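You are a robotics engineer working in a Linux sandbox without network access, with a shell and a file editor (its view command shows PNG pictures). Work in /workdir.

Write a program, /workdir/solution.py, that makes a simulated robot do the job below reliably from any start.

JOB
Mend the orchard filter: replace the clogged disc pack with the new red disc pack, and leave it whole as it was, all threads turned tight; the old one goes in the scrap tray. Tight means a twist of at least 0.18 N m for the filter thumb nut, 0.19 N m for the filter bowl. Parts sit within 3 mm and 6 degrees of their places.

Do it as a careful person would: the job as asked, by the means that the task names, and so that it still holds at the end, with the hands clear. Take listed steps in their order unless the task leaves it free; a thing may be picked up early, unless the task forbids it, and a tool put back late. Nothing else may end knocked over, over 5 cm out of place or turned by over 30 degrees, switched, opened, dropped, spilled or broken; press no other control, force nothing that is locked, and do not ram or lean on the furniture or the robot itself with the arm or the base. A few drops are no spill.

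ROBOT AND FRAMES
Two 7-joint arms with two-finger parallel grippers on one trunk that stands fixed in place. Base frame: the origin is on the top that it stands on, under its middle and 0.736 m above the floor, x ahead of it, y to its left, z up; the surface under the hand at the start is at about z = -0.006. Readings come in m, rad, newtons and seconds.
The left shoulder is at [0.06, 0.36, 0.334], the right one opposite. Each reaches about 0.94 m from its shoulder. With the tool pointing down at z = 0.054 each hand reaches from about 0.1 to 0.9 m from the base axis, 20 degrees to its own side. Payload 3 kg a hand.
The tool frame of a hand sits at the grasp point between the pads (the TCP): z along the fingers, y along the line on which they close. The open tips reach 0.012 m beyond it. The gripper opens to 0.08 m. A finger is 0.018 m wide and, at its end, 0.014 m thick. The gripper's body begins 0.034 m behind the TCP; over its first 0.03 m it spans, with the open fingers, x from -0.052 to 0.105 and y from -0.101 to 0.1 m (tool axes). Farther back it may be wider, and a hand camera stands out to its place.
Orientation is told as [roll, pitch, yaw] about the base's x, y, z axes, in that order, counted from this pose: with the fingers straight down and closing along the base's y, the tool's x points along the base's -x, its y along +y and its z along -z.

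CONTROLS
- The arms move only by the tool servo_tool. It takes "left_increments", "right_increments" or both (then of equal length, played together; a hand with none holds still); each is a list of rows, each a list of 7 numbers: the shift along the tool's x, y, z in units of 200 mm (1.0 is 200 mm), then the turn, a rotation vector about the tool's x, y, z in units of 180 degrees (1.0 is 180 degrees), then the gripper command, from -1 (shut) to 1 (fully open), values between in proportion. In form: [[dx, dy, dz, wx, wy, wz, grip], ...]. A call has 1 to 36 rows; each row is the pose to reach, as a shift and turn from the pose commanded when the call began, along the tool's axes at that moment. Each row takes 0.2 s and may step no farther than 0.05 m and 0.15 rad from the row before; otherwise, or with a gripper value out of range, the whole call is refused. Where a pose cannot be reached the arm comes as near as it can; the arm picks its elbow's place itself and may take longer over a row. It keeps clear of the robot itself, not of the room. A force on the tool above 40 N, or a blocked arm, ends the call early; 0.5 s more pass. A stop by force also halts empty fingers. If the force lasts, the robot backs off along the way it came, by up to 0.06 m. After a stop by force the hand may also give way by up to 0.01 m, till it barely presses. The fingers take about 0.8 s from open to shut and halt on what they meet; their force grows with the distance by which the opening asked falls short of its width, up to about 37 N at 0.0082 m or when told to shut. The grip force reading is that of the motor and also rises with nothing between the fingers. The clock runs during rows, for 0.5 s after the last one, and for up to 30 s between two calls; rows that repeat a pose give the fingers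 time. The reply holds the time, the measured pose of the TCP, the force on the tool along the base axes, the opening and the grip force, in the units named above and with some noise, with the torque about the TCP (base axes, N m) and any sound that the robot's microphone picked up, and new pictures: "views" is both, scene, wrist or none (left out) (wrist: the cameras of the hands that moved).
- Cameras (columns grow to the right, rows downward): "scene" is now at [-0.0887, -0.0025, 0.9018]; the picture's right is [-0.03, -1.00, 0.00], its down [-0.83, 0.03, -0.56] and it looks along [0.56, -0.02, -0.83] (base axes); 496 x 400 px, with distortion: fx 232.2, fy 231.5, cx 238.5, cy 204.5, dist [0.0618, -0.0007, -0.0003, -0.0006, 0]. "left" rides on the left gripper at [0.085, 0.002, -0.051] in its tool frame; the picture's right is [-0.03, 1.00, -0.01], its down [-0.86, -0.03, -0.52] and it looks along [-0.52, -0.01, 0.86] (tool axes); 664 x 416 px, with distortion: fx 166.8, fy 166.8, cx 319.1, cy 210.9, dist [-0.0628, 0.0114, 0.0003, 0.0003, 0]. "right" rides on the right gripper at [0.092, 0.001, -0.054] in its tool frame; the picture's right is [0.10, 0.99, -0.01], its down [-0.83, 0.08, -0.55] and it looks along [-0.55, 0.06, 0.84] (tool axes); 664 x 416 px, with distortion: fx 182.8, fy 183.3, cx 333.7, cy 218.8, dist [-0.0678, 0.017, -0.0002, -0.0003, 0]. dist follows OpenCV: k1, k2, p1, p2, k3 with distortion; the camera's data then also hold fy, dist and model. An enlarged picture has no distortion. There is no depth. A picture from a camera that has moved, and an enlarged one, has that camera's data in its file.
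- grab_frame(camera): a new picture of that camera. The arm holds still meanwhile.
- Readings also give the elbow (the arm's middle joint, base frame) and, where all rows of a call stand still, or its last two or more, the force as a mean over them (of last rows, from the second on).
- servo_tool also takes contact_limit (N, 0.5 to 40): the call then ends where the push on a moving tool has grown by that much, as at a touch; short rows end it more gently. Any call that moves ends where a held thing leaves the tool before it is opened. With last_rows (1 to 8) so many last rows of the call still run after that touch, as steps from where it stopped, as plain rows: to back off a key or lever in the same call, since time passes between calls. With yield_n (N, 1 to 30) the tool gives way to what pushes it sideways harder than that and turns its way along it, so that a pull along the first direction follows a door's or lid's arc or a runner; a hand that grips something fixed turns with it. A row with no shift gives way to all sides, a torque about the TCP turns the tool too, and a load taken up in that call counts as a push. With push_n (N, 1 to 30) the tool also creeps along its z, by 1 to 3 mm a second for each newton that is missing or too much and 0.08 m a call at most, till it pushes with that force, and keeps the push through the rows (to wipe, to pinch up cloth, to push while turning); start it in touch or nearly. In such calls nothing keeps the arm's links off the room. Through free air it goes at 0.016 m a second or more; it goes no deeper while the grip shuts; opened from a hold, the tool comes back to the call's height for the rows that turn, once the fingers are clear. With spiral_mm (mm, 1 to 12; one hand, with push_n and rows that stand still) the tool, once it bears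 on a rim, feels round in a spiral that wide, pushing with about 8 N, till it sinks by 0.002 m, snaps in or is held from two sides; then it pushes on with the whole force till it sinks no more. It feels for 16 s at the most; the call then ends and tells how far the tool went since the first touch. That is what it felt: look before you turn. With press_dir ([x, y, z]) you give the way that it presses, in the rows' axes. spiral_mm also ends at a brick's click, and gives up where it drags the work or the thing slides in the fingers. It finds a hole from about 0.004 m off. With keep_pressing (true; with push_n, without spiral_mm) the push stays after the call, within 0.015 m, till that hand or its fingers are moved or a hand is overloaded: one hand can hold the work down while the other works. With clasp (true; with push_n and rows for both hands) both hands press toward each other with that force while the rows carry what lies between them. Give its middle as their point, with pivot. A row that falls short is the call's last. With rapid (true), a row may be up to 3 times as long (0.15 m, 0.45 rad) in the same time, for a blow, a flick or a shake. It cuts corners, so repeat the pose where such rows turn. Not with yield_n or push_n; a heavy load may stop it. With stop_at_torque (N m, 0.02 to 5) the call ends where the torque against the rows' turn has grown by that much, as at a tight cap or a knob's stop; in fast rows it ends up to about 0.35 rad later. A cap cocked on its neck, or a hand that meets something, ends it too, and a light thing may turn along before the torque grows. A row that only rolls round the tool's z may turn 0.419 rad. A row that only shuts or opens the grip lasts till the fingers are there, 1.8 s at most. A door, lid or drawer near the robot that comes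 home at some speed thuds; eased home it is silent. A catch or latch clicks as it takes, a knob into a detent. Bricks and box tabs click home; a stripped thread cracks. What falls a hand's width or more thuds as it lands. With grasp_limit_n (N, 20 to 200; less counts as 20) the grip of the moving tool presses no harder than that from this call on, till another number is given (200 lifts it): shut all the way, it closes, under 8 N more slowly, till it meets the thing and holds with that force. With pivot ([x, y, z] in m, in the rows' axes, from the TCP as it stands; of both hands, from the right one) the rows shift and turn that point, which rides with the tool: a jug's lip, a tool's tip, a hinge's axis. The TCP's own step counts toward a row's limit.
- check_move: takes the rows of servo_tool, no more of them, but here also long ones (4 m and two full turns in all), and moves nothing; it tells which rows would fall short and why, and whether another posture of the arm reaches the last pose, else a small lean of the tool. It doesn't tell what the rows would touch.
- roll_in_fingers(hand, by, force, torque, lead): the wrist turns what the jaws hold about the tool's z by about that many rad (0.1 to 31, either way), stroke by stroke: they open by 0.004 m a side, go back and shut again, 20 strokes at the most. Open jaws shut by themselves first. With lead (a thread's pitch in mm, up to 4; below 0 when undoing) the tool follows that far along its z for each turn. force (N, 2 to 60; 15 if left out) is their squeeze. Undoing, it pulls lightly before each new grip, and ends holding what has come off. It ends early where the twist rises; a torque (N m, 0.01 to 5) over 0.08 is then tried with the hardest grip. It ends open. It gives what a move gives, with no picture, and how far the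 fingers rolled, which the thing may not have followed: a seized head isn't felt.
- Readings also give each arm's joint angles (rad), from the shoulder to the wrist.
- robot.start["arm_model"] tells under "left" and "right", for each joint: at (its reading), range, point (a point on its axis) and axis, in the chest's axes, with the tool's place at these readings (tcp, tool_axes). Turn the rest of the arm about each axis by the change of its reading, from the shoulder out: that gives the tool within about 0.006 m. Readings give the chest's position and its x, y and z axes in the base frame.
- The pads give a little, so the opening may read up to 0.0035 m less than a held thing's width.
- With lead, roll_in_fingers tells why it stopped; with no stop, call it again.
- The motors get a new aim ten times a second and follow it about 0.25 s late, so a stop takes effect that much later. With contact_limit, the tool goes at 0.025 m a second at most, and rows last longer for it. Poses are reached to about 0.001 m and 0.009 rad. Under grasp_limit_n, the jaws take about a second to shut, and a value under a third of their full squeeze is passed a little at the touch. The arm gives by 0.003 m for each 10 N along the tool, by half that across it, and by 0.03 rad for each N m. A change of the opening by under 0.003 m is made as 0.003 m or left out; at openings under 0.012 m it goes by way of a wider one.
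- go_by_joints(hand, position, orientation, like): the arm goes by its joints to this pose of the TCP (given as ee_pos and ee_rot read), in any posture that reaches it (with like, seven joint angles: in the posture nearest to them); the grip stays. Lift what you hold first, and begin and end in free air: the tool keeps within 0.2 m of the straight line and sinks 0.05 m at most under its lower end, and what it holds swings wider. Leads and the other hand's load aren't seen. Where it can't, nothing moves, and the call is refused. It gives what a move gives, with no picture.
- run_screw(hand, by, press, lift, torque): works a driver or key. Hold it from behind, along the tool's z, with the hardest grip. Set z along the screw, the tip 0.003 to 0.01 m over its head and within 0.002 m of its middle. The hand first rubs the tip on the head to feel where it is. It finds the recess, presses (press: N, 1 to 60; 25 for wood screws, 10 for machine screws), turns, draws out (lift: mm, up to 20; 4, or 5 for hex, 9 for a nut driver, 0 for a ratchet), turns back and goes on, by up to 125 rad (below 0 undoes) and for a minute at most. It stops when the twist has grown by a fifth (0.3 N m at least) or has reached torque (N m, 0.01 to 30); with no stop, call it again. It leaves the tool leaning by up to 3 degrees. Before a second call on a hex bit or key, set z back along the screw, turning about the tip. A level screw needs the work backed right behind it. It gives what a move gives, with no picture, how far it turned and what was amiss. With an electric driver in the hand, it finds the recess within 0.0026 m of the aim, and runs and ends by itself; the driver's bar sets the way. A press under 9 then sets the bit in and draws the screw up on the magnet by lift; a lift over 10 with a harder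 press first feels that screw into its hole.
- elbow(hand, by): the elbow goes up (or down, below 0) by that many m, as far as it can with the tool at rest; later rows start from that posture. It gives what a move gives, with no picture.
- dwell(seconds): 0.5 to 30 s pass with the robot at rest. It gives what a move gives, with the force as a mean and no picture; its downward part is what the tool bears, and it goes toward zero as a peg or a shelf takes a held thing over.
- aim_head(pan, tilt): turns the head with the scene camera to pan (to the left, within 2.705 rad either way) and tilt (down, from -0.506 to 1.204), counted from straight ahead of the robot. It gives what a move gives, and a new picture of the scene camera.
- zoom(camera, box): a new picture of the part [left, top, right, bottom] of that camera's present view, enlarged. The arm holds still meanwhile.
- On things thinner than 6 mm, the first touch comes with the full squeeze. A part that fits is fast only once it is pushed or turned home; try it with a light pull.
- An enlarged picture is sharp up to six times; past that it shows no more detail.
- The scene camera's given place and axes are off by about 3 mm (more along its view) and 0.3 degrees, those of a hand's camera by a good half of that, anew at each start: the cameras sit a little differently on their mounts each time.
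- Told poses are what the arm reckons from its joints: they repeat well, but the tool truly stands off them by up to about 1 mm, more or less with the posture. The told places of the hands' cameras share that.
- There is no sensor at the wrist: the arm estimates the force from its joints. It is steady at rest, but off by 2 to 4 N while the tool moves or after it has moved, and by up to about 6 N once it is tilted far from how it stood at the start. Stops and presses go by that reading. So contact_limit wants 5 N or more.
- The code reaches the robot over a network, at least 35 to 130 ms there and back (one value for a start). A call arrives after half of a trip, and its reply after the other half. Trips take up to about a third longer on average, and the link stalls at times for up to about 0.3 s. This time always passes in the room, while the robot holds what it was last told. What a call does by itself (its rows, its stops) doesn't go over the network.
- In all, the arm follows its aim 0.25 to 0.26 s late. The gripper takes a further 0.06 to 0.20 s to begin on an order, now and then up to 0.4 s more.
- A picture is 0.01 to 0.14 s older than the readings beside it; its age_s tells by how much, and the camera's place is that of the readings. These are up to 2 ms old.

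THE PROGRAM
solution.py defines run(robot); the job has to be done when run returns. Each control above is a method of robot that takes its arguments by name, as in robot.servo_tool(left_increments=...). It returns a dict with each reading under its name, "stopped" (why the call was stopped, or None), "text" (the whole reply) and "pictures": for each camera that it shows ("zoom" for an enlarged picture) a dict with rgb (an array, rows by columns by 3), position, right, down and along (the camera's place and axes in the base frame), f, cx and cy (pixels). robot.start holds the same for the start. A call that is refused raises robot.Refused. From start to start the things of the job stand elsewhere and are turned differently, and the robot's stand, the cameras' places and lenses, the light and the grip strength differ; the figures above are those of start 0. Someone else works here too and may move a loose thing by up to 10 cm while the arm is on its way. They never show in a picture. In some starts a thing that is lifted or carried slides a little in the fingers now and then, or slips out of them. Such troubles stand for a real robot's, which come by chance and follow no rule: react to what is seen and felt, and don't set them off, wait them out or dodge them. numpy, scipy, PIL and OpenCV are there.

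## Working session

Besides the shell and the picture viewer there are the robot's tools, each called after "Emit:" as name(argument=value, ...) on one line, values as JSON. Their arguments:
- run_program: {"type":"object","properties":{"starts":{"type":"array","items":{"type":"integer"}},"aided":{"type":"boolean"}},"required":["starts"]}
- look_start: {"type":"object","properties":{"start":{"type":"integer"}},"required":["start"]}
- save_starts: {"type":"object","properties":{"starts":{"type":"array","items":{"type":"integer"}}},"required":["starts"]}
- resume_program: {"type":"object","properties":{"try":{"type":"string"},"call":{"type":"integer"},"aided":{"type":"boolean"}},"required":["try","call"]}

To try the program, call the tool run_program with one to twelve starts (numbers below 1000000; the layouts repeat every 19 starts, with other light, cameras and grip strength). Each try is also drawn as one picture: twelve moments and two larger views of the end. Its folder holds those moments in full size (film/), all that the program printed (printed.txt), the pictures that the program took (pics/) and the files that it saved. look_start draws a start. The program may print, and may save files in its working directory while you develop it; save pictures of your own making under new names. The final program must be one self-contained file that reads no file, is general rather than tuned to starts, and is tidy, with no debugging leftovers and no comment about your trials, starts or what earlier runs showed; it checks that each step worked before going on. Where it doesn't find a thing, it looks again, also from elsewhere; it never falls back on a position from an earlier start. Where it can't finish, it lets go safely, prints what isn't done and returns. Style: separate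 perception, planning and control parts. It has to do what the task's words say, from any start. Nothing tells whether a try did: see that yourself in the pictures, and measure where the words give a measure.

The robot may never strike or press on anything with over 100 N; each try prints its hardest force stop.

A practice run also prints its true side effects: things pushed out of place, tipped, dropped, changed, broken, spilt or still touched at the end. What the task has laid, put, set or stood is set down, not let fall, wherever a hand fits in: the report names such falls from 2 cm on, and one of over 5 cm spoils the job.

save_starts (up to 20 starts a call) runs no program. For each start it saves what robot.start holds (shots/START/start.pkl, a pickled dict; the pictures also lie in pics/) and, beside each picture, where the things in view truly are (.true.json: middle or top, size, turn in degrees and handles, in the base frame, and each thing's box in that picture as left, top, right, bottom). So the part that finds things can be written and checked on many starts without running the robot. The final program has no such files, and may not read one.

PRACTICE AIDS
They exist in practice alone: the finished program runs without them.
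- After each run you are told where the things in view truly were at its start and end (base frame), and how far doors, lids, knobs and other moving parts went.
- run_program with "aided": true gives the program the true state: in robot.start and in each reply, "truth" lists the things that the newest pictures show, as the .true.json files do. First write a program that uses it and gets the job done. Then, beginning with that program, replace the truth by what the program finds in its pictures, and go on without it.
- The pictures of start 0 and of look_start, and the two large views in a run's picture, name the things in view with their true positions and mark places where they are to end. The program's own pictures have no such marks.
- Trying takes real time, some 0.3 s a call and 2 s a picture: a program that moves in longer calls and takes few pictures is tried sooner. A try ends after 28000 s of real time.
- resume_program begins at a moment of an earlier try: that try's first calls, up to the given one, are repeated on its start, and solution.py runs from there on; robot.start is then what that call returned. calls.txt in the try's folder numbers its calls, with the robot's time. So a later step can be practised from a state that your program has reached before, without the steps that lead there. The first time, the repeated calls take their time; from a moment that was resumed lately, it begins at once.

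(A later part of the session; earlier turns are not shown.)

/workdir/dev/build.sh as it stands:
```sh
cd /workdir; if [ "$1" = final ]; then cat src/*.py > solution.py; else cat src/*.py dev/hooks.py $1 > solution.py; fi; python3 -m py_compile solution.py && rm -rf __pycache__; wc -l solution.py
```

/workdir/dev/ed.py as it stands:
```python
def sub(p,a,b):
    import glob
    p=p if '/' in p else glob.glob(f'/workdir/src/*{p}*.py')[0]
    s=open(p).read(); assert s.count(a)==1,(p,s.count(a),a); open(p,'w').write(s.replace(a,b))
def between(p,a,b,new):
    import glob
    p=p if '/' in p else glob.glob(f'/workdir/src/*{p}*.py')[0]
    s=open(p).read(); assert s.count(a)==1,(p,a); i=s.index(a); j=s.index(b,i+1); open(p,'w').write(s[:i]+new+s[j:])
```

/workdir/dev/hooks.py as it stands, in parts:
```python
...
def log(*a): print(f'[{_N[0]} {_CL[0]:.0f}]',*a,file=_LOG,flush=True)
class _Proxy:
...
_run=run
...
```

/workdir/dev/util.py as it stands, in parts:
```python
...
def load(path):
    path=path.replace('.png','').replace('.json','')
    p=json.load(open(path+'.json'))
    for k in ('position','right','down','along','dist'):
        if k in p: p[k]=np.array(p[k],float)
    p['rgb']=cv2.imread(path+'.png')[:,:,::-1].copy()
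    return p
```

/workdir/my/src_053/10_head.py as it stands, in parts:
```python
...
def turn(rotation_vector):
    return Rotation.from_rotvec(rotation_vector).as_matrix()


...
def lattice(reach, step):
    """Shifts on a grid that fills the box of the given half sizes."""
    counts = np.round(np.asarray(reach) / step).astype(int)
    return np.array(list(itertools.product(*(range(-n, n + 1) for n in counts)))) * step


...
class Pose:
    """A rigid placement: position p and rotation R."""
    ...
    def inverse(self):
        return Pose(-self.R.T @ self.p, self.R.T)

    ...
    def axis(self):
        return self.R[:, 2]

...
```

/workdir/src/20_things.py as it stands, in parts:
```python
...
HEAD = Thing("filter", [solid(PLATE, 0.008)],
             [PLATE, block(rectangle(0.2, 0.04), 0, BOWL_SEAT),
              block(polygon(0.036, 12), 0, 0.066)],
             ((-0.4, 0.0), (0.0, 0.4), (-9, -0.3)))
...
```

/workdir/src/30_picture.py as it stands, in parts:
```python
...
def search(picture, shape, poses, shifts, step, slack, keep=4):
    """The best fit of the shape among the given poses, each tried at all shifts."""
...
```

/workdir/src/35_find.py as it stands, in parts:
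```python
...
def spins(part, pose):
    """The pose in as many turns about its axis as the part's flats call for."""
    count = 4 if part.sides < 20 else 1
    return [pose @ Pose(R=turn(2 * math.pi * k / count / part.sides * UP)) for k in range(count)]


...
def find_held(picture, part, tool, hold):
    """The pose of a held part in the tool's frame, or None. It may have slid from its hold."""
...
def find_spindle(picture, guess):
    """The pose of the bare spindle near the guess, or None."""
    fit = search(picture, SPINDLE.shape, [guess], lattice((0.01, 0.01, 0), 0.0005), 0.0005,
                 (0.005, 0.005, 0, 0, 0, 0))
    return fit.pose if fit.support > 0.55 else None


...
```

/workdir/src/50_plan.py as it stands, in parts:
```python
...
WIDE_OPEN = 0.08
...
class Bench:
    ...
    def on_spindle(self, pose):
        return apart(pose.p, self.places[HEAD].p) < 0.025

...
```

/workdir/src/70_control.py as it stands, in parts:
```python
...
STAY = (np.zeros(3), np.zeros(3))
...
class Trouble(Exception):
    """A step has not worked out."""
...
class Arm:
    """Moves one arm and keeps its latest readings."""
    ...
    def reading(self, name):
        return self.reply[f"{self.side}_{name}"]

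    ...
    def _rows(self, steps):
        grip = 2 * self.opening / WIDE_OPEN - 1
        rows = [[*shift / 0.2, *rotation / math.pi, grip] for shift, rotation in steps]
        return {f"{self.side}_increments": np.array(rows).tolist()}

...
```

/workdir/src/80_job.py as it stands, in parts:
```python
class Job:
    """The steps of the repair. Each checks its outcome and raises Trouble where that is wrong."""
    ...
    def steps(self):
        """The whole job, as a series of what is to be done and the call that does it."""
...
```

```bash
cd /workdir && python3 - <<'E'
import pickle,numpy as np
np.set_printoptions(precision=2,suppress=True,linewidth=200)
R=pickle.load(open('/tmp/held.pkl','rb')); print(len(R))
for r in R:
    e=np.abs(r[5]); e[3]=min(e[3],abs(180-e[3]))
    if e[:3].max()>1.8 or e[3]>3.2 or '062' in r[0][:9]: print(r[0][5:],r[1],np.array(r[2]),*map(np.array,r[3:6]))
print(np.sort([max(r[2]) for r in R])[:20])
E
```

```text
1336
042_start200/f657_find_held.pkl bowl [0.84 0.85] [ 0.08  1.51 -0.93 -1.37] [-1.28  0.78 -1.16 -1.57] [-1.25  0.61 -3.75 -3.8 ]
042_start201/f279_find_held.pkl yellow disc pack [0.77 0.78] [  -0.38    0.09   -0.16 -179.7 ] [  -0.37    0.08   -0.19 -179.75] [  -0.5     0.47   -0.06 -176.26]
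042_start201/f574_find_held.pkl bowl [0.88 0.88] [-0.89  0.65 -1.18 -1.21] [-2.11 -0.01 -1.31 -1.33] [-2.11 -0.01 -1.31 -1.33]
042_start203/f611_find_held.pkl bowl [0.83 0.81] [1.64 0.5  0.05 1.03] [1.79 0.18 0.37 1.33] [1.82 0.28 0.54 1.48]
042_start205/f368_find_held.pkl collar [0.72 0.72] [   0.1    -0.39    0.43 -179.73] [   0.12   -0.17   -0.46 -176.8 ] [   0.12   -0.17   -0.48 -176.76]
042_start205/f582_find_held.pkl bowl [0.63 0.53] [ 0.53 -1.12  0.08 -1.74] [ 0.77 -0.88 -0.61 -1.  ] [ -2.23   4.56 -21.26 -21.83]
062_start5005/f029_find_held.pkl bowl [0.61 0.63] [-16.5   -4.39 -23.55 -27.7 ] [ 0.25 -0.37 -0.87 -2.32] [-17.14  -4.6  -23.83 -28.31]
[0.63 0.63 0.63 0.63 0.64 0.64 0.65 0.65 0.66 0.67 0.67 0.67 0.67 0.68 0.68 0.68 0.68 0.68 0.68 0.68]
```

```bash
cd /workdir && python3 - <<'E'
exec(open('/workdir/dev/ed.py').read())
between('find','def find_held(','def find_spindle(','''def find_held(picture, part, tool, hold):
    """The pose of a held part in the tool's frame, or None. It may have slid from its hold."""
    def fit_within(reach, degrees):
        swings = math.atan2(hold.axis[0], hold.axis[2]) + np.radians(degrees)
        poses = [pose for swing in swings
                 for pose in spins(part, tool @ Pose(hold.p * [1, 0, 1], turn(swing * Y)))]
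        return search(picture, part.shape, poses, lattice((reach, 0, reach), 0.001) @ tool.R.T,
                      0.001, (0.005, 0.0005, 0.005, 0.003, 0.1, 0.1), keep=6)

    kept, slid = fit_within(0.002, [0]), fit_within(0.014, range(-24, 25, 4))
    fit = slid if slid.support > kept.support + 0.08 else kept
    return tool.inverse() @ fit.pose if fit.support > 0.45 else None


''')
E
ls dev/x_*; cat dev/x_stress.py 2>/dev/null | head -40
```

```text
dev/x_107.py
dev/x_2005.py
dev/x_42.py
dev/x_blind.py
dev/x_bowl.py
dev/x_drop.py
dev/x_idle.py
dev/x_lie.py
dev/x_rem.py
dev/x_slide.py
dev/x_spiral.py
dev/x_tip.py
dev/x_torque.py
```

```bash
cd /workdir && cat > dev/x_stress.py <<'E'

_J=[]; _S=dict(load=None,left=None,rng=None,n=0)
_ji=Job.__init__
def _ji2(s,r):
    _ji(s,r); _J.append(s); _S['rng']=np.random.default_rng(int(abs(r.start['pictures']['scene']['rgb']).sum()))
Job.__init__=_ji2
_pl=Arm._play
def _pl2(s,steps,**o):
    j=_J[-1]
    if j.load is not _S['load']:
        _S['load']=j.load; _S['left']=int(_S['rng'].integers(4,60)) if j.load and _S['rng'].random()<0.45 and _S['n']<6 else None
    if _S['left'] is not None and not o:
        n=_S['left']; _S['left']-=len(steps)
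        if n<len(steps):
            _S['left']=None; _S['n']+=1; rows=s._rows(steps)
            for r in rows['right_increments'][n:]: r[6]=min(1,2*(s.reading('grip_width')+0.012)/WIDE_OPEN-1)
            s.reply=s.robot.servo_tool(**rows); at=s.aim@steps[n][0]; s.aim=s.aim@Pose(steps[-1][0],turn(steps[-1][1])); _pl(s,[STAY])
            log('DROPPED',j.load.name,np.round(1000*at),'head',np.round(1000*j.bench.places[HEAD].p)); raise Trouble('dev drop')
    return _pl(s,steps,**o)
Arm._play=_pl2
import builtins
def print(*a):
    if not str(a[0]).startswith(('Trying','Not done')): builtins.print(*a)
E
sh dev/build.sh dev/x_stress.py
```

```text
1922 solution.py
```

Emit:
run_program(starts=[5017,5003,5006,5009,5012,5014,5015,5045], aided=true)

```text
start 5017: the program crashed; ended at 0 s after 0 calls; force stops 0; side effects: none; picture: runs/063_start5017/film.png
truly, at the start (base frame, m): filter head middle [0.49, -0.037, 0.078], turned 129.0 degrees; red disc pack middle [0.525, -0.292, 0.018], turned 100.0 degrees; yellow disc pack middle [0.49, -0.037, 0.1], turned 129.0 degrees; blue disc pack middle [0.49, -0.037, 0.122], turned 129.0 degrees; filter collar middle [0.49, -0.037, 0.138], turned 129.0 degrees; filter thumb nut middle [0.49, -0.037, 0.153], turned -101.0 degrees; filter bowl middle [0.49, -0.037, 0.127], turned -21.0 degrees; clogged disc pack middle [0.49, -0.037, 0.078], turned 129.0 degrees; filter scrap top [0.405, 0.178, 0.003], turned 92.0 degrees; filter spares board middle [0.536, -0.327, 0.008], turned 107.0 degrees
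truly, at the end (base frame, m): filter head middle [0.49, -0.037, 0.078], turned 129.0 degrees; red disc pack middle [0.525, -0.292, 0.018], turned 100.0 degrees; yellow disc pack middle [0.49, -0.037, 0.1], turned 129.0 degrees; blue disc pack middle [0.49, -0.037, 0.122], turned 129.0 degrees; filter collar middle [0.49, -0.037, 0.138], turned 129.0 degrees; filter thumb nut middle [0.49, -0.037, 0.153], turned -101.0 degrees; filter bowl middle [0.49, -0.037, 0.127], turned -21.0 degrees; clogged disc pack middle [0.49, -0.037, 0.078], turned 129.0 degrees; filter scrap top [0.405, 0.178, 0.003], turned 92.0 degrees; filter spares board middle [0.536, -0.327, 0.008], turned 107.0 degrees
Traceback (most recent call last):
  File "solution.py", line 1889, in run
    try: _run(_Proxy(robot))
         ~~~~^^^^^^^^^^^^^^^
  File "solution.py", line 1769, in run
    job.persist(step)
    ~~~~~~~~~~~^^^^^^
  File "solution.py", line 1319, in persist
    return step()
  File "solution.py", line 1878, in g
    if name!='approach': log(name,*[x.name for x in a if isinstance(x,Thing)])
                         ~~~^^^^^^^^^^^^^^^^^^^^^^^^^^^^^^^^^^^^^^^^^^^^^^^^^^
  File "solution.py", line 1787, in log
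    def log(*a): print(f'[{_N[0]} {_CL[0]:.0f}]',*a,file=_LOG,flush=True)
                 ~~~~~^^^^^^^^^^^^^^^^^^^^^^^^^^^^^^^^^^^^^^^^^^^^^^^^^^^
TypeError: print() got an unexpected keyword argument 'file'

During handling of the above exception, another exception occurred:

Traceback (most recent call last):
  File "solution.py", line 1890, in run
    except Exception: log(traceback.format_exc()); print('CRASH',traceback.format_exc()[-300:])
                      ~~~^^^^^^^^^^^^^^^^^^^^^^^^
  File "solution.py", line 1787, in log
    def log(*a): print(f'[{_N[0]} {_CL[0]:.0f}]',*a,file=_LOG,flush=True)
                 ~~~~~^^^^^^^^^^^^^^^^^^^^^^^^^^^^^^^^^^^^^^^^^^^^^^^^^^^
TypeError: print() got an unexpected keyword argument 'file'

start 5003: the program crashed; ended at 0 s after 0 calls; force stops 0; side effects: none; picture: runs/063_start5003/film.png
truly, at the start (base frame, m): filter head middle [0.401, -0.093, 0.071], turned 106.0 degrees; red disc pack middle [0.557, -0.252, 0.004], turned 118.0 degrees; yellow disc pack middle [0.401, -0.093, 0.094], turned 106.0 degrees; blue disc pack middle [0.401, -0.093, 0.116], turned 106.0 degrees; filter collar middle [0.401, -0.093, 0.132], turned 106.0 degrees; filter thumb nut middle [0.401, -0.093, 0.146], turned 104.0 degrees; filter bowl middle [0.401, -0.093, 0.119], turned 106.0 degrees; clogged disc pack middle [0.401, -0.093, 0.072], turned 106.0 degrees; filter scrap top [0.395, 0.149, -0.003], turned 103.0 degrees; filter spares board middle [0.508, -0.336, 0.002], turned 122.0 degrees; scrap tray middle [0.395, 0.149, 0.008], turned 103.0 degrees
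truly, at the end (base frame, m): filter head middle [0.401, -0.093, 0.071], turned 106.0 degrees; red disc pack middle [0.557, -0.252, 0.004], turned 118.0 degrees; yellow disc pack middle [0.401, -0.093, 0.094], turned 106.0 degrees; blue disc pack middle [0.401, -0.093, 0.116], turned 106.0 degrees; filter collar middle [0.401, -0.093, 0.132], turned 106.0 degrees; filter thumb nut middle [0.401, -0.093, 0.146], turned 104.0 degrees; filter bowl middle [0.401, -0.093, 0.119], turned 106.0 degrees; clogged disc pack middle [0.401, -0.093, 0.072], turned 106.0 degrees; filter scrap top [0.395, 0.149, -0.003], turned 103.0 degrees; filter spares board middle [0.508, -0.336, 0.002], turned 122.0 degrees; scrap tray middle [0.395, 0.149, 0.008], turned 103.0 degrees
Traceback (most recent call last):
  File "solution.py", line 1889, in run
    try: _run(_Proxy(robot))
         ~~~~^^^^^^^^^^^^^^^
  File "solution.py", line 1769, in run
    job.persist(step)
    ~~~~~~~~~~~^^^^^^
  File "solution.py", line 1319, in persist
    return step()
  File "solution.py", line 1878, in g
    if name!='approach': log(name,*[x.name for x in a if isinstance(x,Thing)])
                         ~~~^^^^^^^^^^^^^^^^^^^^^^^^^^^^^^^^^^^^^^^^^^^^^^^^^^
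  File "solution.py", line 1787, in log
    def log(*a): print(f'[{_N[0]} {_CL[0]:.0f}]',*a,file=_LOG,flush=True)
                 ~~~~~^^^^^^^^^^^^^^^^^^^^^^^^^^^^^^^^^^^^^^^^^^^^^^^^^^^
TypeError: print() got an unexpected keyword argument 'file'

During handling of the above exception, another exception occurred:

Traceback (most recent call last):
  File "solution.py", line 1890, in run
    except Exception: log(traceback.format_exc()); print('CRASH',traceback.format_exc()[-300:])
                      ~~~^^^^^^^^^^^^^^^^^^^^^^^^
  File "solution.py", line 1787, in log
    def log(*a): print(f'[{_N[0]} {_CL[0]:.0f}]',*a,file=_LOG,flush=True)
                 ~~~~~^^^^^^^^^^^^^^^^^^^^^^^^^^^^^^^^^^^^^^^^^^^^^^^^^^^
TypeError: print() got an unexpected keyword argument 'file'

start 5006: the program crashed; ended at 0 s after 0 calls; force stops 0; side effects: none; picture: runs/063_start5006/film.png
truly, at the start (base frame, m): filter head middle [0.472, 0.09, 0.078], turned 157.0 degrees; red disc pack middle [0.607, -0.072, 0.019], turned 152.0 degrees; yellow disc pack middle [0.472, 0.09, 0.101], turned 157.0 degrees; blue disc pack middle [0.472, 0.09, 0.123], turned 157.0 degrees; filter collar middle [0.472, 0.09, 0.139], turned 157.0 degrees; filter thumb nut middle [0.472, 0.09, 0.152], turned -74.0 degrees; filter bowl middle [0.472, 0.09, 0.127], turned -43.0 degrees; clogged disc pack middle [0.472, 0.09, 0.079], turned 157.0 degrees; filter scrap top [0.193, 0.159, 0.004], turned 131.0 degrees; filter spares board middle [0.645, -0.101, 0.009], turned 170.0 degrees
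truly, at the end (base frame, m): filter head middle [0.472, 0.09, 0.078], turned 157.0 degrees; red disc pack middle [0.607, -0.072, 0.019], turned 152.0 degrees; yellow disc pack middle [0.472, 0.09, 0.101], turned 157.0 degrees; blue disc pack middle [0.472, 0.09, 0.123], turned 157.0 degrees; filter collar middle [0.472, 0.09, 0.139], turned 157.0 degrees; filter thumb nut middle [0.472, 0.09, 0.152], turned -74.0 degrees; filter bowl middle [0.472, 0.09, 0.127], turned -43.0 degrees; clogged disc pack middle [0.472, 0.09, 0.079], turned 157.0 degrees; filter scrap top [0.193, 0.159, 0.004], turned 131.0 degrees; filter spares board middle [0.645, -0.101, 0.009], turned 170.0 degrees
Traceback (most recent call last):
  File "solution.py", line 1889, in run
    try: _run(_Proxy(robot))
         ~~~~^^^^^^^^^^^^^^^
  File "solution.py", line 1769, in run
    job.persist(step)
    ~~~~~~~~~~~^^^^^^
  File "solution.py", line 1319, in persist
    return step()
  File "solution.py", line 1878, in g
    if name!='approach': log(name,*[x.name for x in a if isinstance(x,Thing)])
                         ~~~^^^^^^^^^^^^^^^^^^^^^^^^^^^^^^^^^^^^^^^^^^^^^^^^^^
  File "solution.py", line 1787, in log
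    def log(*a): print(f'[{_N[0]} {_CL[0]:.0f}]',*a,file=_LOG,flush=True)
                 ~~~~~^^^^^^^^^^^^^^^^^^^^^^^^^^^^^^^^^^^^^^^^^^^^^^^^^^^
TypeError: print() got an unexpected keyword argument 'file'

During handling of the above exception, another exception occurred:

Traceback (most recent call last):
  File "solution.py", line 1890, in run
    except Exception: log(traceback.format_exc()); print('CRASH',traceback.format_exc()[-300:])
                      ~~~^^^^^^^^^^^^^^^^^^^^^^^^
  File "solution.py", line 1787, in log
    def log(*a): print(f'[{_N[0]} {_CL[0]:.0f}]',*a,file=_LOG,flush=True)
                 ~~~~~^^^^^^^^^^^^^^^^^^^^^^^^^^^^^^^^^^^^^^^^^^^^^^^^^^^
TypeError: print() got an unexpected keyword argument 'file'

start 5009: the program crashed; ended at 0 s after 0 calls; force stops 0; side effects: none; picture: runs/063_start5009/film.png
truly, at the start (base frame, m): filter head middle [0.328, -0.057, 0.076], turned 131.0 degrees; red disc pack middle [0.542, -0.136, 0.017], turned 141.0 degrees; yellow disc pack middle [0.328, -0.057, 0.099], turned 131.0 degrees; blue disc pack middle [0.328, -0.057, 0.121], turned 131.0 degrees; filter collar middle [0.328, -0.057, 0.137], turned 131.0 degrees; filter thumb nut middle [0.328, -0.057, 0.151], turned -79.0 degrees; filter bowl middle [0.328, -0.057, 0.126], turned 57.0 degrees; clogged disc pack middle [0.328, -0.057, 0.077], turned 131.0 degrees; filter scrap top [0.194, 0.13, 0.002], turned 152.0 degrees; orange t-shirt middle [0.558, -0.506, 0.036], its own corners (two of the hem, then the upper outer ends) [[0.598, -0.452, 0.006], [0.566, -0.499, 0.006], [0.462, -0.473, 0.005], [0.652, -0.51, 0.005]], the middle of its top edge [0.485, -0.58, 0.006], 21% lying open; filter spares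 board middle [0.56, -0.077, 0.007], turned 180.0 degrees; small wash basket middle [0.548, -0.503, 0.031], turned 142.0 degrees; orchard filter leaflet middle [0.2, -0.205, 0.131], turned 142.0 degrees
truly, at the end (base frame, m): filter head middle [0.328, -0.057, 0.076], turned 131.0 degrees; red disc pack middle [0.542, -0.136, 0.017], turned 141.0 degrees; yellow disc pack middle [0.328, -0.057, 0.099], turned 131.0 degrees; blue disc pack middle [0.328, -0.057, 0.121], turned 131.0 degrees; filter collar middle [0.328, -0.057, 0.137], turned 131.0 degrees; filter thumb nut middle [0.328, -0.057, 0.151], turned -79.0 degrees; filter bowl middle [0.328, -0.057, 0.126], turned 57.0 degrees; clogged disc pack middle [0.328, -0.057, 0.077], turned 131.0 degrees; filter scrap top [0.194, 0.13, 0.002], turned 152.0 degrees; orange t-shirt middle [0.558, -0.506, 0.036], its own corners (two of the hem, then the upper outer ends) [[0.598, -0.452, 0.006], [0.566, -0.499, 0.006], [0.462, -0.473, 0.005], [0.652, -0.51, 0.005]], the middle of its top edge [0.485, -0.58, 0.006], 21% lying open; filter spares board middle [0.56, -0.077, 0.007], turned 180.0 degrees; small wash basket middle [0.548, -0.503, 0.031], turned 142.0 degrees; orchard filter leaflet middle [0.2, -0.205, 0.131], turned 142.0 degrees
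Traceback (most recent call last):
  File "solution.py", line 1889, in run
    try: _run(_Proxy(robot))
         ~~~~^^^^^^^^^^^^^^^
  File "solution.py", line 1769, in run
    job.persist(step)
    ~~~~~~~~~~~^^^^^^
  File "solution.py", line 1319, in persist
    return step()
  File "solution.py", line 1878, in g
    if name!='approach': log(name,*[x.name for x in a if isinstance(x,Thing)])
                         ~~~^^^^^^^^^^^^^^^^^^^^^^^^^^^^^^^^^^^^^^^^^^^^^^^^^^
  File "solution.py", line 1787, in log
    def log(*a): print(f'[{_N[0]} {_CL[0]:.0f}]',*a,file=_LOG,flush=True)
                 ~~~~~^^^^^^^^^^^^^^^^^^^^^^^^^^^^^^^^^^^^^^^^^^^^^^^^^^^
TypeError: print() got an unexpected keyword argument 'file'

During handling of the above exception, another exception occurred:

Traceback (most recent call last):
  File "solution.py", line 1890, in run
    except Exception: log(traceback.format_exc()); print('CRASH',traceback.format_exc()[-300:])
                      ~~~^^^^^^^^^^^^^^^^^^^^^^^^
  File "solution.py", line 1787, in log
    def log(*a): print(f'[{_N[0]} {_CL[0]:.0f}]',*a,file=_LOG,flush=True)
                 ~~~~~^^^^^^^^^^^^^^^^^^^^^^^^^^^^^^^^^^^^^^^^^^^^^^^^^^^
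TypeError: print() got an unexpected keyword argument 'file'

start 5012: the program crashed; ended at 0 s after 0 calls; force stops 0; side effects: none; picture: runs/063_start5012/film.png
truly, at the start (base frame, m): filter head middle [0.406, 0.083, 0.075], turned 162.0 degrees; red disc pack middle [0.534, -0.085, 0.015], turned 133.0 degrees; yellow disc pack middle [0.406, 0.083, 0.097], turned 162.0 degrees; blue disc pack middle [0.406, 0.083, 0.119], turned 162.0 degrees; filter collar middle [0.406, 0.083, 0.135], turned 162.0 degrees; filter thumb nut middle [0.406, 0.083, 0.15], turned 82.0 degrees; filter bowl middle [0.406, 0.083, 0.122], turned 162.0 degrees; clogged disc pack middle [0.406, 0.083, 0.075], turned 162.0 degrees; filter scrap top [0.149, 0.143, 0.0], turned 128.0 degrees; filter spares board middle [0.569, -0.087, 0.005], turned -162.0 degrees; orchard filter leaflet middle [0.26, -0.235, 0.129], turned 133.0 degrees
truly, at the end (base frame, m): filter head middle [0.406, 0.083, 0.075], turned 162.0 degrees; red disc pack middle [0.534, -0.085, 0.015], turned 133.0 degrees; yellow disc pack middle [0.406, 0.083, 0.097], turned 162.0 degrees; blue disc pack middle [0.406, 0.083, 0.119], turned 162.0 degrees; filter collar middle [0.406, 0.083, 0.135], turned 162.0 degrees; filter thumb nut middle [0.406, 0.083, 0.15], turned 82.0 degrees; filter bowl middle [0.406, 0.083, 0.122], turned 162.0 degrees; clogged disc pack middle [0.406, 0.083, 0.075], turned 162.0 degrees; filter scrap top [0.149, 0.143, 0.0], turned 128.0 degrees; filter spares board middle [0.569, -0.087, 0.005], turned -162.0 degrees; orchard filter leaflet middle [0.26, -0.235, 0.129], turned 133.0 degrees
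Traceback (most recent call last):
  File "solution.py", line 1889, in run
    try: _run(_Proxy(robot))
         ~~~~^^^^^^^^^^^^^^^
  File "solution.py", line 1769, in run
    job.persist(step)
    ~~~~~~~~~~~^^^^^^
  File "solution.py", line 1319, in persist
    return step()
  File "solution.py", line 1878, in g
    if name!='approach': log(name,*[x.name for x in a if isinstance(x,Thing)])
                         ~~~^^^^^^^^^^^^^^^^^^^^^^^^^^^^^^^^^^^^^^^^^^^^^^^^^^
  File "solution.py", line 1787, in log
    def log(*a): print(f'[{_N[0]} {_CL[0]:.0f}]',*a,file=_LOG,flush=True)
                 ~~~~~^^^^^^^^^^^^^^^^^^^^^^^^^^^^^^^^^^^^^^^^^^^^^^^^^^^
TypeError: print() got an unexpected keyword argument 'file'

During handling of the above exception, another exception occurred:

Traceback (most recent call last):
  File "solution.py", line 1890, in run
    except Exception: log(traceback.format_exc()); print('CRASH',traceback.format_exc()[-300:])
                      ~~~^^^^^^^^^^^^^^^^^^^^^^^^
  File "solution.py", line 1787, in log
    def log(*a): print(f'[{_N[0]} {_CL[0]:.0f}]',*a,file=_LOG,flush=True)
                 ~~~~~^^^^^^^^^^^^^^^^^^^^^^^^^^^^^^^^^^^^^^^^^^^^^^^^^^^
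TypeError: print() got an unexpected keyword argument 'file'

start 5014: the program crashed; ended at 0 s after 0 calls; force stops 0; side effects: none; picture: runs/063_start5014/film.png
truly, at the start (base frame, m): filter head middle [0.437, -0.033, 0.068], turned 99.0 degrees; red disc pack middle [0.582, -0.209, 0.006], turned 114.0 degrees; yellow disc pack middle [0.437, -0.033, 0.091], turned 99.0 degrees; blue disc pack middle [0.437, -0.033, 0.113], turned 99.0 degrees; filter collar middle [0.437, -0.033, 0.129], turned 99.0 degrees; filter thumb nut middle [0.437, -0.033, 0.142], turned 99.0 degrees; filter bowl middle [0.437, -0.033, 0.116], turned 99.0 degrees; clogged disc pack middle [0.437, -0.033, 0.069], turned 99.0 degrees; filter scrap top [0.427, 0.191, -0.006], turned 117.0 degrees; scrap tray middle [0.427, 0.191, 0.005], turned 117.0 degrees; filter spares board middle [0.507, -0.268, -0.001], turned 92.0 degrees
truly, at the end (base frame, m): filter head middle [0.437, -0.033, 0.068], turned 99.0 degrees; red disc pack middle [0.582, -0.209, 0.006], turned 114.0 degrees; yellow disc pack middle [0.437, -0.033, 0.091], turned 99.0 degrees; blue disc pack middle [0.437, -0.033, 0.113], turned 99.0 degrees; filter collar middle [0.437, -0.033, 0.129], turned 99.0 degrees; filter thumb nut middle [0.437, -0.033, 0.142], turned 99.0 degrees; filter bowl middle [0.437, -0.033, 0.116], turned 99.0 degrees; clogged disc pack middle [0.437, -0.033, 0.069], turned 99.0 degrees; filter scrap top [0.427, 0.191, -0.006], turned 117.0 degrees; scrap tray middle [0.427, 0.191, 0.005], turned 117.0 degrees; filter spares board middle [0.507, -0.268, -0.001], turned 92.0 degrees
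Traceback (most recent call last):
  File "solution.py", line 1889, in run
    try: _run(_Proxy(robot))
         ~~~~^^^^^^^^^^^^^^^
  File "solution.py", line 1769, in run
    job.persist(step)
    ~~~~~~~~~~~^^^^^^
  File "solution.py", line 1319, in persist
    return step()
  File "solution.py", line 1878, in g
    if name!='approach': log(name,*[x.name for x in a if isinstance(x,Thing)])
                         ~~~^^^^^^^^^^^^^^^^^^^^^^^^^^^^^^^^^^^^^^^^^^^^^^^^^^
  File "solution.py", line 1787, in log
    def log(*a): print(f'[{_N[0]} {_CL[0]:.0f}]',*a,file=_LOG,flush=True)
                 ~~~~~^^^^^^^^^^^^^^^^^^^^^^^^^^^^^^^^^^^^^^^^^^^^^^^^^^^
TypeError: print() got an unexpected keyword argument 'file'

During handling of the above exception, another exception occurred:

Traceback (most recent call last):
  File "solution.py", line 1890, in run
    except Exception: log(traceback.format_exc()); print('CRASH',traceback.format_exc()[-300:])
                      ~~~^^^^^^^^^^^^^^^^^^^^^^^^
  File "solution.py", line 1787, in log
    def log(*a): print(f'[{_N[0]} {_CL[0]:.0f}]',*a,file=_LOG,flush=True)
                 ~~~~~^^^^^^^^^^^^^^^^^^^^^^^^^^^^^^^^^^^^^^^^^^^^^^^^^^^
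TypeError: print() got an unexpected keyword argument 'file'

start 5015: the program crashed; ended at 0 s after 0 calls; force stops 0; side effects: none; picture: runs/063_start5015/film.png
truly, at the start (base frame, m): filter head middle [0.521, -0.073, 0.075], turned 100.0 degrees; red disc pack middle [0.561, -0.289, 0.015], turned 100.0 degrees; yellow disc pack middle [0.521, -0.073, 0.097], turned 100.0 degrees; blue disc pack middle [0.521, -0.073, 0.119], turned 100.0 degrees; filter collar middle [0.521, -0.073, 0.135], turned 100.0 degrees; filter thumb nut middle [0.521, -0.073, 0.149], turned -132.0 degrees; filter bowl middle [0.521, -0.073, 0.123], turned 170.0 degrees; clogged disc pack middle [0.521, -0.073, 0.075], turned 100.0 degrees; filter scrap top [0.394, 0.211, 0.0], turned 115.0 degrees; filter spares board middle [0.511, -0.312, 0.005], turned 46.0 degrees
truly, at the end (base frame, m): filter head middle [0.521, -0.073, 0.075], turned 100.0 degrees; red disc pack middle [0.561, -0.289, 0.015], turned 100.0 degrees; yellow disc pack middle [0.521, -0.073, 0.097], turned 100.0 degrees; blue disc pack middle [0.521, -0.073, 0.119], turned 100.0 degrees; filter collar middle [0.521, -0.073, 0.135], turned 100.0 degrees; filter thumb nut middle [0.521, -0.073, 0.149], turned -132.0 degrees; filter bowl middle [0.521, -0.073, 0.123], turned 170.0 degrees; clogged disc pack middle [0.521, -0.073, 0.075], turned 100.0 degrees; filter scrap top [0.394, 0.211, 0.0], turned 115.0 degrees; filter spares board middle [0.511, -0.312, 0.005], turned 46.0 degrees
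Traceback (most recent call last):
  File "solution.py", line 1889, in run
    try: _run(_Proxy(robot))
         ~~~~^^^^^^^^^^^^^^^
  File "solution.py", line 1769, in run
    job.persist(step)
    ~~~~~~~~~~~^^^^^^
  File "solution.py", line 1319, in persist
    return step()
  File "solution.py", line 1878, in g
    if name!='approach': log(name,*[x.name for x in a if isinstance(x,Thing)])
                         ~~~^^^^^^^^^^^^^^^^^^^^^^^^^^^^^^^^^^^^^^^^^^^^^^^^^^
  File "solution.py", line 1787, in log
    def log(*a): print(f'[{_N[0]} {_CL[0]:.0f}]',*a,file=_LOG,flush=True)
                 ~~~~~^^^^^^^^^^^^^^^^^^^^^^^^^^^^^^^^^^^^^^^^^^^^^^^^^^^
TypeError: print() got an unexpected keyword argument 'file'

During handling of the above exception, another exception occurred:

Traceback (most recent call last):
  File "solution.py", line 1890, in run
    except Exception: log(traceback.format_exc()); print('CRASH',traceback.format_exc()[-300:])
                      ~~~^^^^^^^^^^^^^^^^^^^^^^^^
  File "solution.py", line 1787, in log
    def log(*a): print(f'[{_N[0]} {_CL[0]:.0f}]',*a,file=_LOG,flush=True)
                 ~~~~~^^^^^^^^^^^^^^^^^^^^^^^^^^^^^^^^^^^^^^^^^^^^^^^^^^^
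TypeError: print() got an unexpected keyword argument 'file'

start 5045: the program crashed; ended at 0 s after 0 calls; force stops 0; side effects: none; picture: runs/063_start5045/film.png
truly, at the start (base frame, m): filter head middle [0.455, -0.114, 0.074], turned 75.0 degrees; red disc pack middle [0.505, -0.363, 0.015], turned 86.0 degrees; yellow disc pack middle [0.455, -0.114, 0.097], turned 75.0 degrees; blue disc pack middle [0.455, -0.114, 0.119], turned 75.0 degrees; filter collar middle [0.455, -0.114, 0.135], turned 75.0 degrees; filter thumb nut middle [0.455, -0.114, 0.148], turned 75.0 degrees; filter bowl middle [0.455, -0.114, 0.123], turned -119.0 degrees; clogged disc pack middle [0.455, -0.114, 0.075], turned 75.0 degrees; filter scrap top [0.492, 0.155, 0.0], turned 91.0 degrees; scrap tray middle [0.492, 0.155, 0.011], turned 91.0 degrees; filter spares board middle [0.486, -0.302, 0.005], turned 88.0 degrees
truly, at the end (base frame, m): filter head middle [0.455, -0.114, 0.074], turned 75.0 degrees; red disc pack middle [0.505, -0.363, 0.015], turned 86.0 degrees; yellow disc pack middle [0.455, -0.114, 0.097], turned 75.0 degrees; blue disc pack middle [0.455, -0.114, 0.119], turned 75.0 degrees; filter collar middle [0.455, -0.114, 0.135], turned 75.0 degrees; filter thumb nut middle [0.455, -0.114, 0.148], turned 75.0 degrees; filter bowl middle [0.455, -0.114, 0.123], turned -119.0 degrees; clogged disc pack middle [0.455, -0.114, 0.075], turned 75.0 degrees; filter scrap top [0.492, 0.155, 0.0], turned 91.0 degrees; scrap tray middle [0.492, 0.155, 0.011], turned 91.0 degrees; filter spares board middle [0.486, -0.302, 0.005], turned 88.0 degrees
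Traceback (most recent call last):
  File "solution.py", line 1889, in run
    try: _run(_Proxy(robot))
         ~~~~^^^^^^^^^^^^^^^
  File "solution.py", line 1769, in run
    job.persist(step)
    ~~~~~~~~~~~^^^^^^
  File "solution.py", line 1319, in persist
    return step()
  File "solution.py", line 1878, in g
    if name!='approach': log(name,*[x.name for x in a if isinstance(x,Thing)])
                         ~~~^^^^^^^^^^^^^^^^^^^^^^^^^^^^^^^^^^^^^^^^^^^^^^^^^^
  File "solution.py", line 1787, in log
    def log(*a): print(f'[{_N[0]} {_CL[0]:.0f}]',*a,file=_LOG,flush=True)
                 ~~~~~^^^^^^^^^^^^^^^^^^^^^^^^^^^^^^^^^^^^^^^^^^^^^^^^^^^
TypeError: print() got an unexpected keyword argument 'file'

During handling of the above exception, another exception occurred:

Traceback (most recent call last):
  File "solution.py", line 1890, in run
    except Exception: log(traceback.format_exc()); print('CRASH',traceback.format_exc()[-300:])
                      ~~~^^^^^^^^^^^^^^^^^^^^^^^^
  File "solution.py", line 1787, in log
    def log(*a): print(f'[{_N[0]} {_CL[0]:.0f}]',*a,file=_LOG,flush=True)
                 ~~~~~^^^^^^^^^^^^^^^^^^^^^^^^^^^^^^^^^^^^^^^^^^^^^^^^^^^
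TypeError: print() got an unexpected keyword argument 'file'
```

```bash
cd /workdir && sed -i 's/^def print(\*a):/def print(*a,**k):/; s/builtins.print(\*a)/builtins.print(*a,**k)/' dev/x_stress.py && sh dev/build.sh dev/x_stress.py && tail -3 solution.py && cp -r src my/src_064
```

```text
1922 solution.py
import builtins
def print(*a,**k):
    if not str(a[0]).startswith(('Trying','Not done')): builtins.print(*a,**k)
```

Emit:
run_program(starts=[5017,5003], aided=true)

```text
start 5017: the program ran to its end; ended at 1022 s after 657 calls; force stops 0; side effects: filter yellow on the floor; picture: runs/064_start5017/film.png
truly, at the start (base frame, m): filter head middle [0.49, -0.037, 0.078], turned 129.0 degrees; red disc pack middle [0.525, -0.292, 0.018], turned 100.0 degrees; yellow disc pack middle [0.49, -0.037, 0.1], turned 129.0 degrees; blue disc pack middle [0.49, -0.037, 0.122], turned 129.0 degrees; filter collar middle [0.49, -0.037, 0.138], turned 129.0 degrees; filter thumb nut middle [0.49, -0.037, 0.153], turned -101.0 degrees; filter bowl middle [0.49, -0.037, 0.127], turned -21.0 degrees; clogged disc pack middle [0.49, -0.037, 0.078], turned 129.0 degrees; filter scrap top [0.405, 0.178, 0.003], turned 92.0 degrees; filter spares board middle [0.536, -0.327, 0.008], turned 107.0 degrees
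truly, at the end (base frame, m): filter head middle [0.49, -0.037, 0.078], turned 129.0 degrees; red disc pack middle [0.49, -0.037, 0.078], turned 126.0 degrees; yellow disc pack middle [0.669, -0.182, -0.71], turned 90.0 degrees; blue disc pack middle [0.519, -0.2, 0.01], turned 124.0 degrees; filter collar middle [0.539, 0.141, 0.004], turned -176.0 degrees; filter thumb nut middle [0.619, -0.219, 0.007], turned -78.0 degrees; filter bowl middle [0.659, -0.498, 0.069], turned 57.0 degrees; clogged disc pack middle [0.416, 0.177, 0.014], turned 9.0 degrees; filter scrap top [0.405, 0.178, 0.003], turned 92.0 degrees; orange t-shirt middle [0.308, -0.594, 0.037], its own corners (two of the hem, then the upper outer ends) [[0.373, -0.578, 0.007], [0.319, -0.594, 0.007], [0.255, -0.509, 0.006], [0.378, -0.657, 0.006]], the middle of its top edge [0.205, -0.606, 0.007], 21% lying open; small wash basket middle [0.302, -0.586, 0.032], turned 103.0 degrees
Could not fit the yellow disc pack, since the yellow disc pack is not to be found within reach.

start 5003: the program ran to its end; ended at 915 s after 623 calls; force stops 0; side effects: none; picture: runs/064_start5003/film.png
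truly, at the start (base frame, m): filter head middle [0.401, -0.093, 0.071], turned 106.0 degrees; red disc pack middle [0.557, -0.252, 0.004], turned 118.0 degrees; yellow disc pack middle [0.401, -0.093, 0.094], turned 106.0 degrees; blue disc pack middle [0.401, -0.093, 0.116], turned 106.0 degrees; filter collar middle [0.401, -0.093, 0.132], turned 106.0 degrees; filter thumb nut middle [0.401, -0.093, 0.146], turned 104.0 degrees; filter bowl middle [0.401, -0.093, 0.119], turned 106.0 degrees; clogged disc pack middle [0.401, -0.093, 0.072], turned 106.0 degrees; filter scrap top [0.395, 0.149, -0.003], turned 103.0 degrees; filter spares board middle [0.508, -0.336, 0.002], turned 122.0 degrees; scrap tray middle [0.395, 0.149, 0.008], turned 103.0 degrees
truly, at the end (base frame, m): filter head middle [0.401, -0.093, 0.071], turned 106.0 degrees; red disc pack middle [0.402, -0.093, 0.072], turned 118.0 degrees; yellow disc pack middle [0.402, -0.093, 0.094], turned 96.0 degrees; blue disc pack middle [0.402, -0.094, 0.116], turned 31.0 degrees; filter collar middle [0.402, -0.093, 0.132], turned 52.0 degrees; filter thumb nut middle [0.401, -0.093, 0.145], turned -84.0 degrees; filter bowl middle [0.401, -0.093, 0.119], turned -10.0 degrees; clogged disc pack middle [0.408, 0.153, 0.008], turned 32.0 degrees; filter scrap top [0.395, 0.149, -0.003], turned 103.0 degrees; orange t-shirt middle [0.286, -0.603, 0.031], its own corners (two of the hem, then the upper outer ends) [[0.351, -0.588, 0.001], [0.297, -0.603, 0.001], [0.234, -0.517, 0.0], [0.355, -0.667, 0.0]], the middle of its top edge [0.182, -0.613, 0.001], 21% lying open; small wash basket middle [0.28, -0.594, 0.026], turned 102.0 degrees
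The filter is mended, and the clogged pack is in the tray.
```

```bash
cd /workdir; for d in runs/064*; do echo == $d; grep -E "DROPPED|TROUBLE|Traceback" $d/dev.log | grep -v "dev drop" | cut -c1-120 | head -24; done
```

```text
== runs/064_start5003
[178 309] TROUBLE a part slipped out of the fingers
== runs/064_start5017
[56 108] DROPPED bowl [ 599. -334.  189.] head [491. -38.   1.]
[306 564] DROPPED yellow disc pack [468.   2. 201.] head [490. -37.  -0.]
[351 619] TROUBLE the yellow disc pack is not to be found within reach
[394 677] TROUBLE the yellow disc pack is not to be found within reach
[437 733] TROUBLE the yellow disc pack is not to be found within reach
[480 789] TROUBLE the yellow disc pack is not to be found within reach
[523 846] TROUBLE the yellow disc pack is not to be found within reach
[566 903] TROUBLE the yellow disc pack is not to be found within reach
[609 960] TROUBLE the yellow disc pack is not to be found within reach
[652 1016] TROUBLE the yellow disc pack is not to be found within reach
```

```bash
cd /workdir && python3 - <<'E'
exec(open('/workdir/dev/ed.py').read())
sub('/workdir/dev/x_stress.py',"int(_S['rng'].integers(4,60)) if j.load and _S['rng'].random()<0.45","int(_S['rng'].integers(1,20 if s.aim.p[2]>0.07 and j.bench.on_spindle(s.aim) else 32)) if j.load and _S['rng'].random()<0.55")
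open('/workdir/dev/x_stress.py','a').write('''
_rec=Job.recover
def _rec2(s,t):
    _S['lost']=_S.get('lost',0)+1 if 'not to be found' in str(t) else 0
    if _S['lost']>=2: raise ValueError('gave up')
    _rec(s,t)
Job.recover=_rec2
def run(robot):
    try: _run(_Proxy(robot))
    except Exception: log(traceback.format_exc()); print('END',traceback.format_exc()[-60:])
''')
E
sh dev/build.sh dev/x_stress.py
```

```text
1932 solution.py
```

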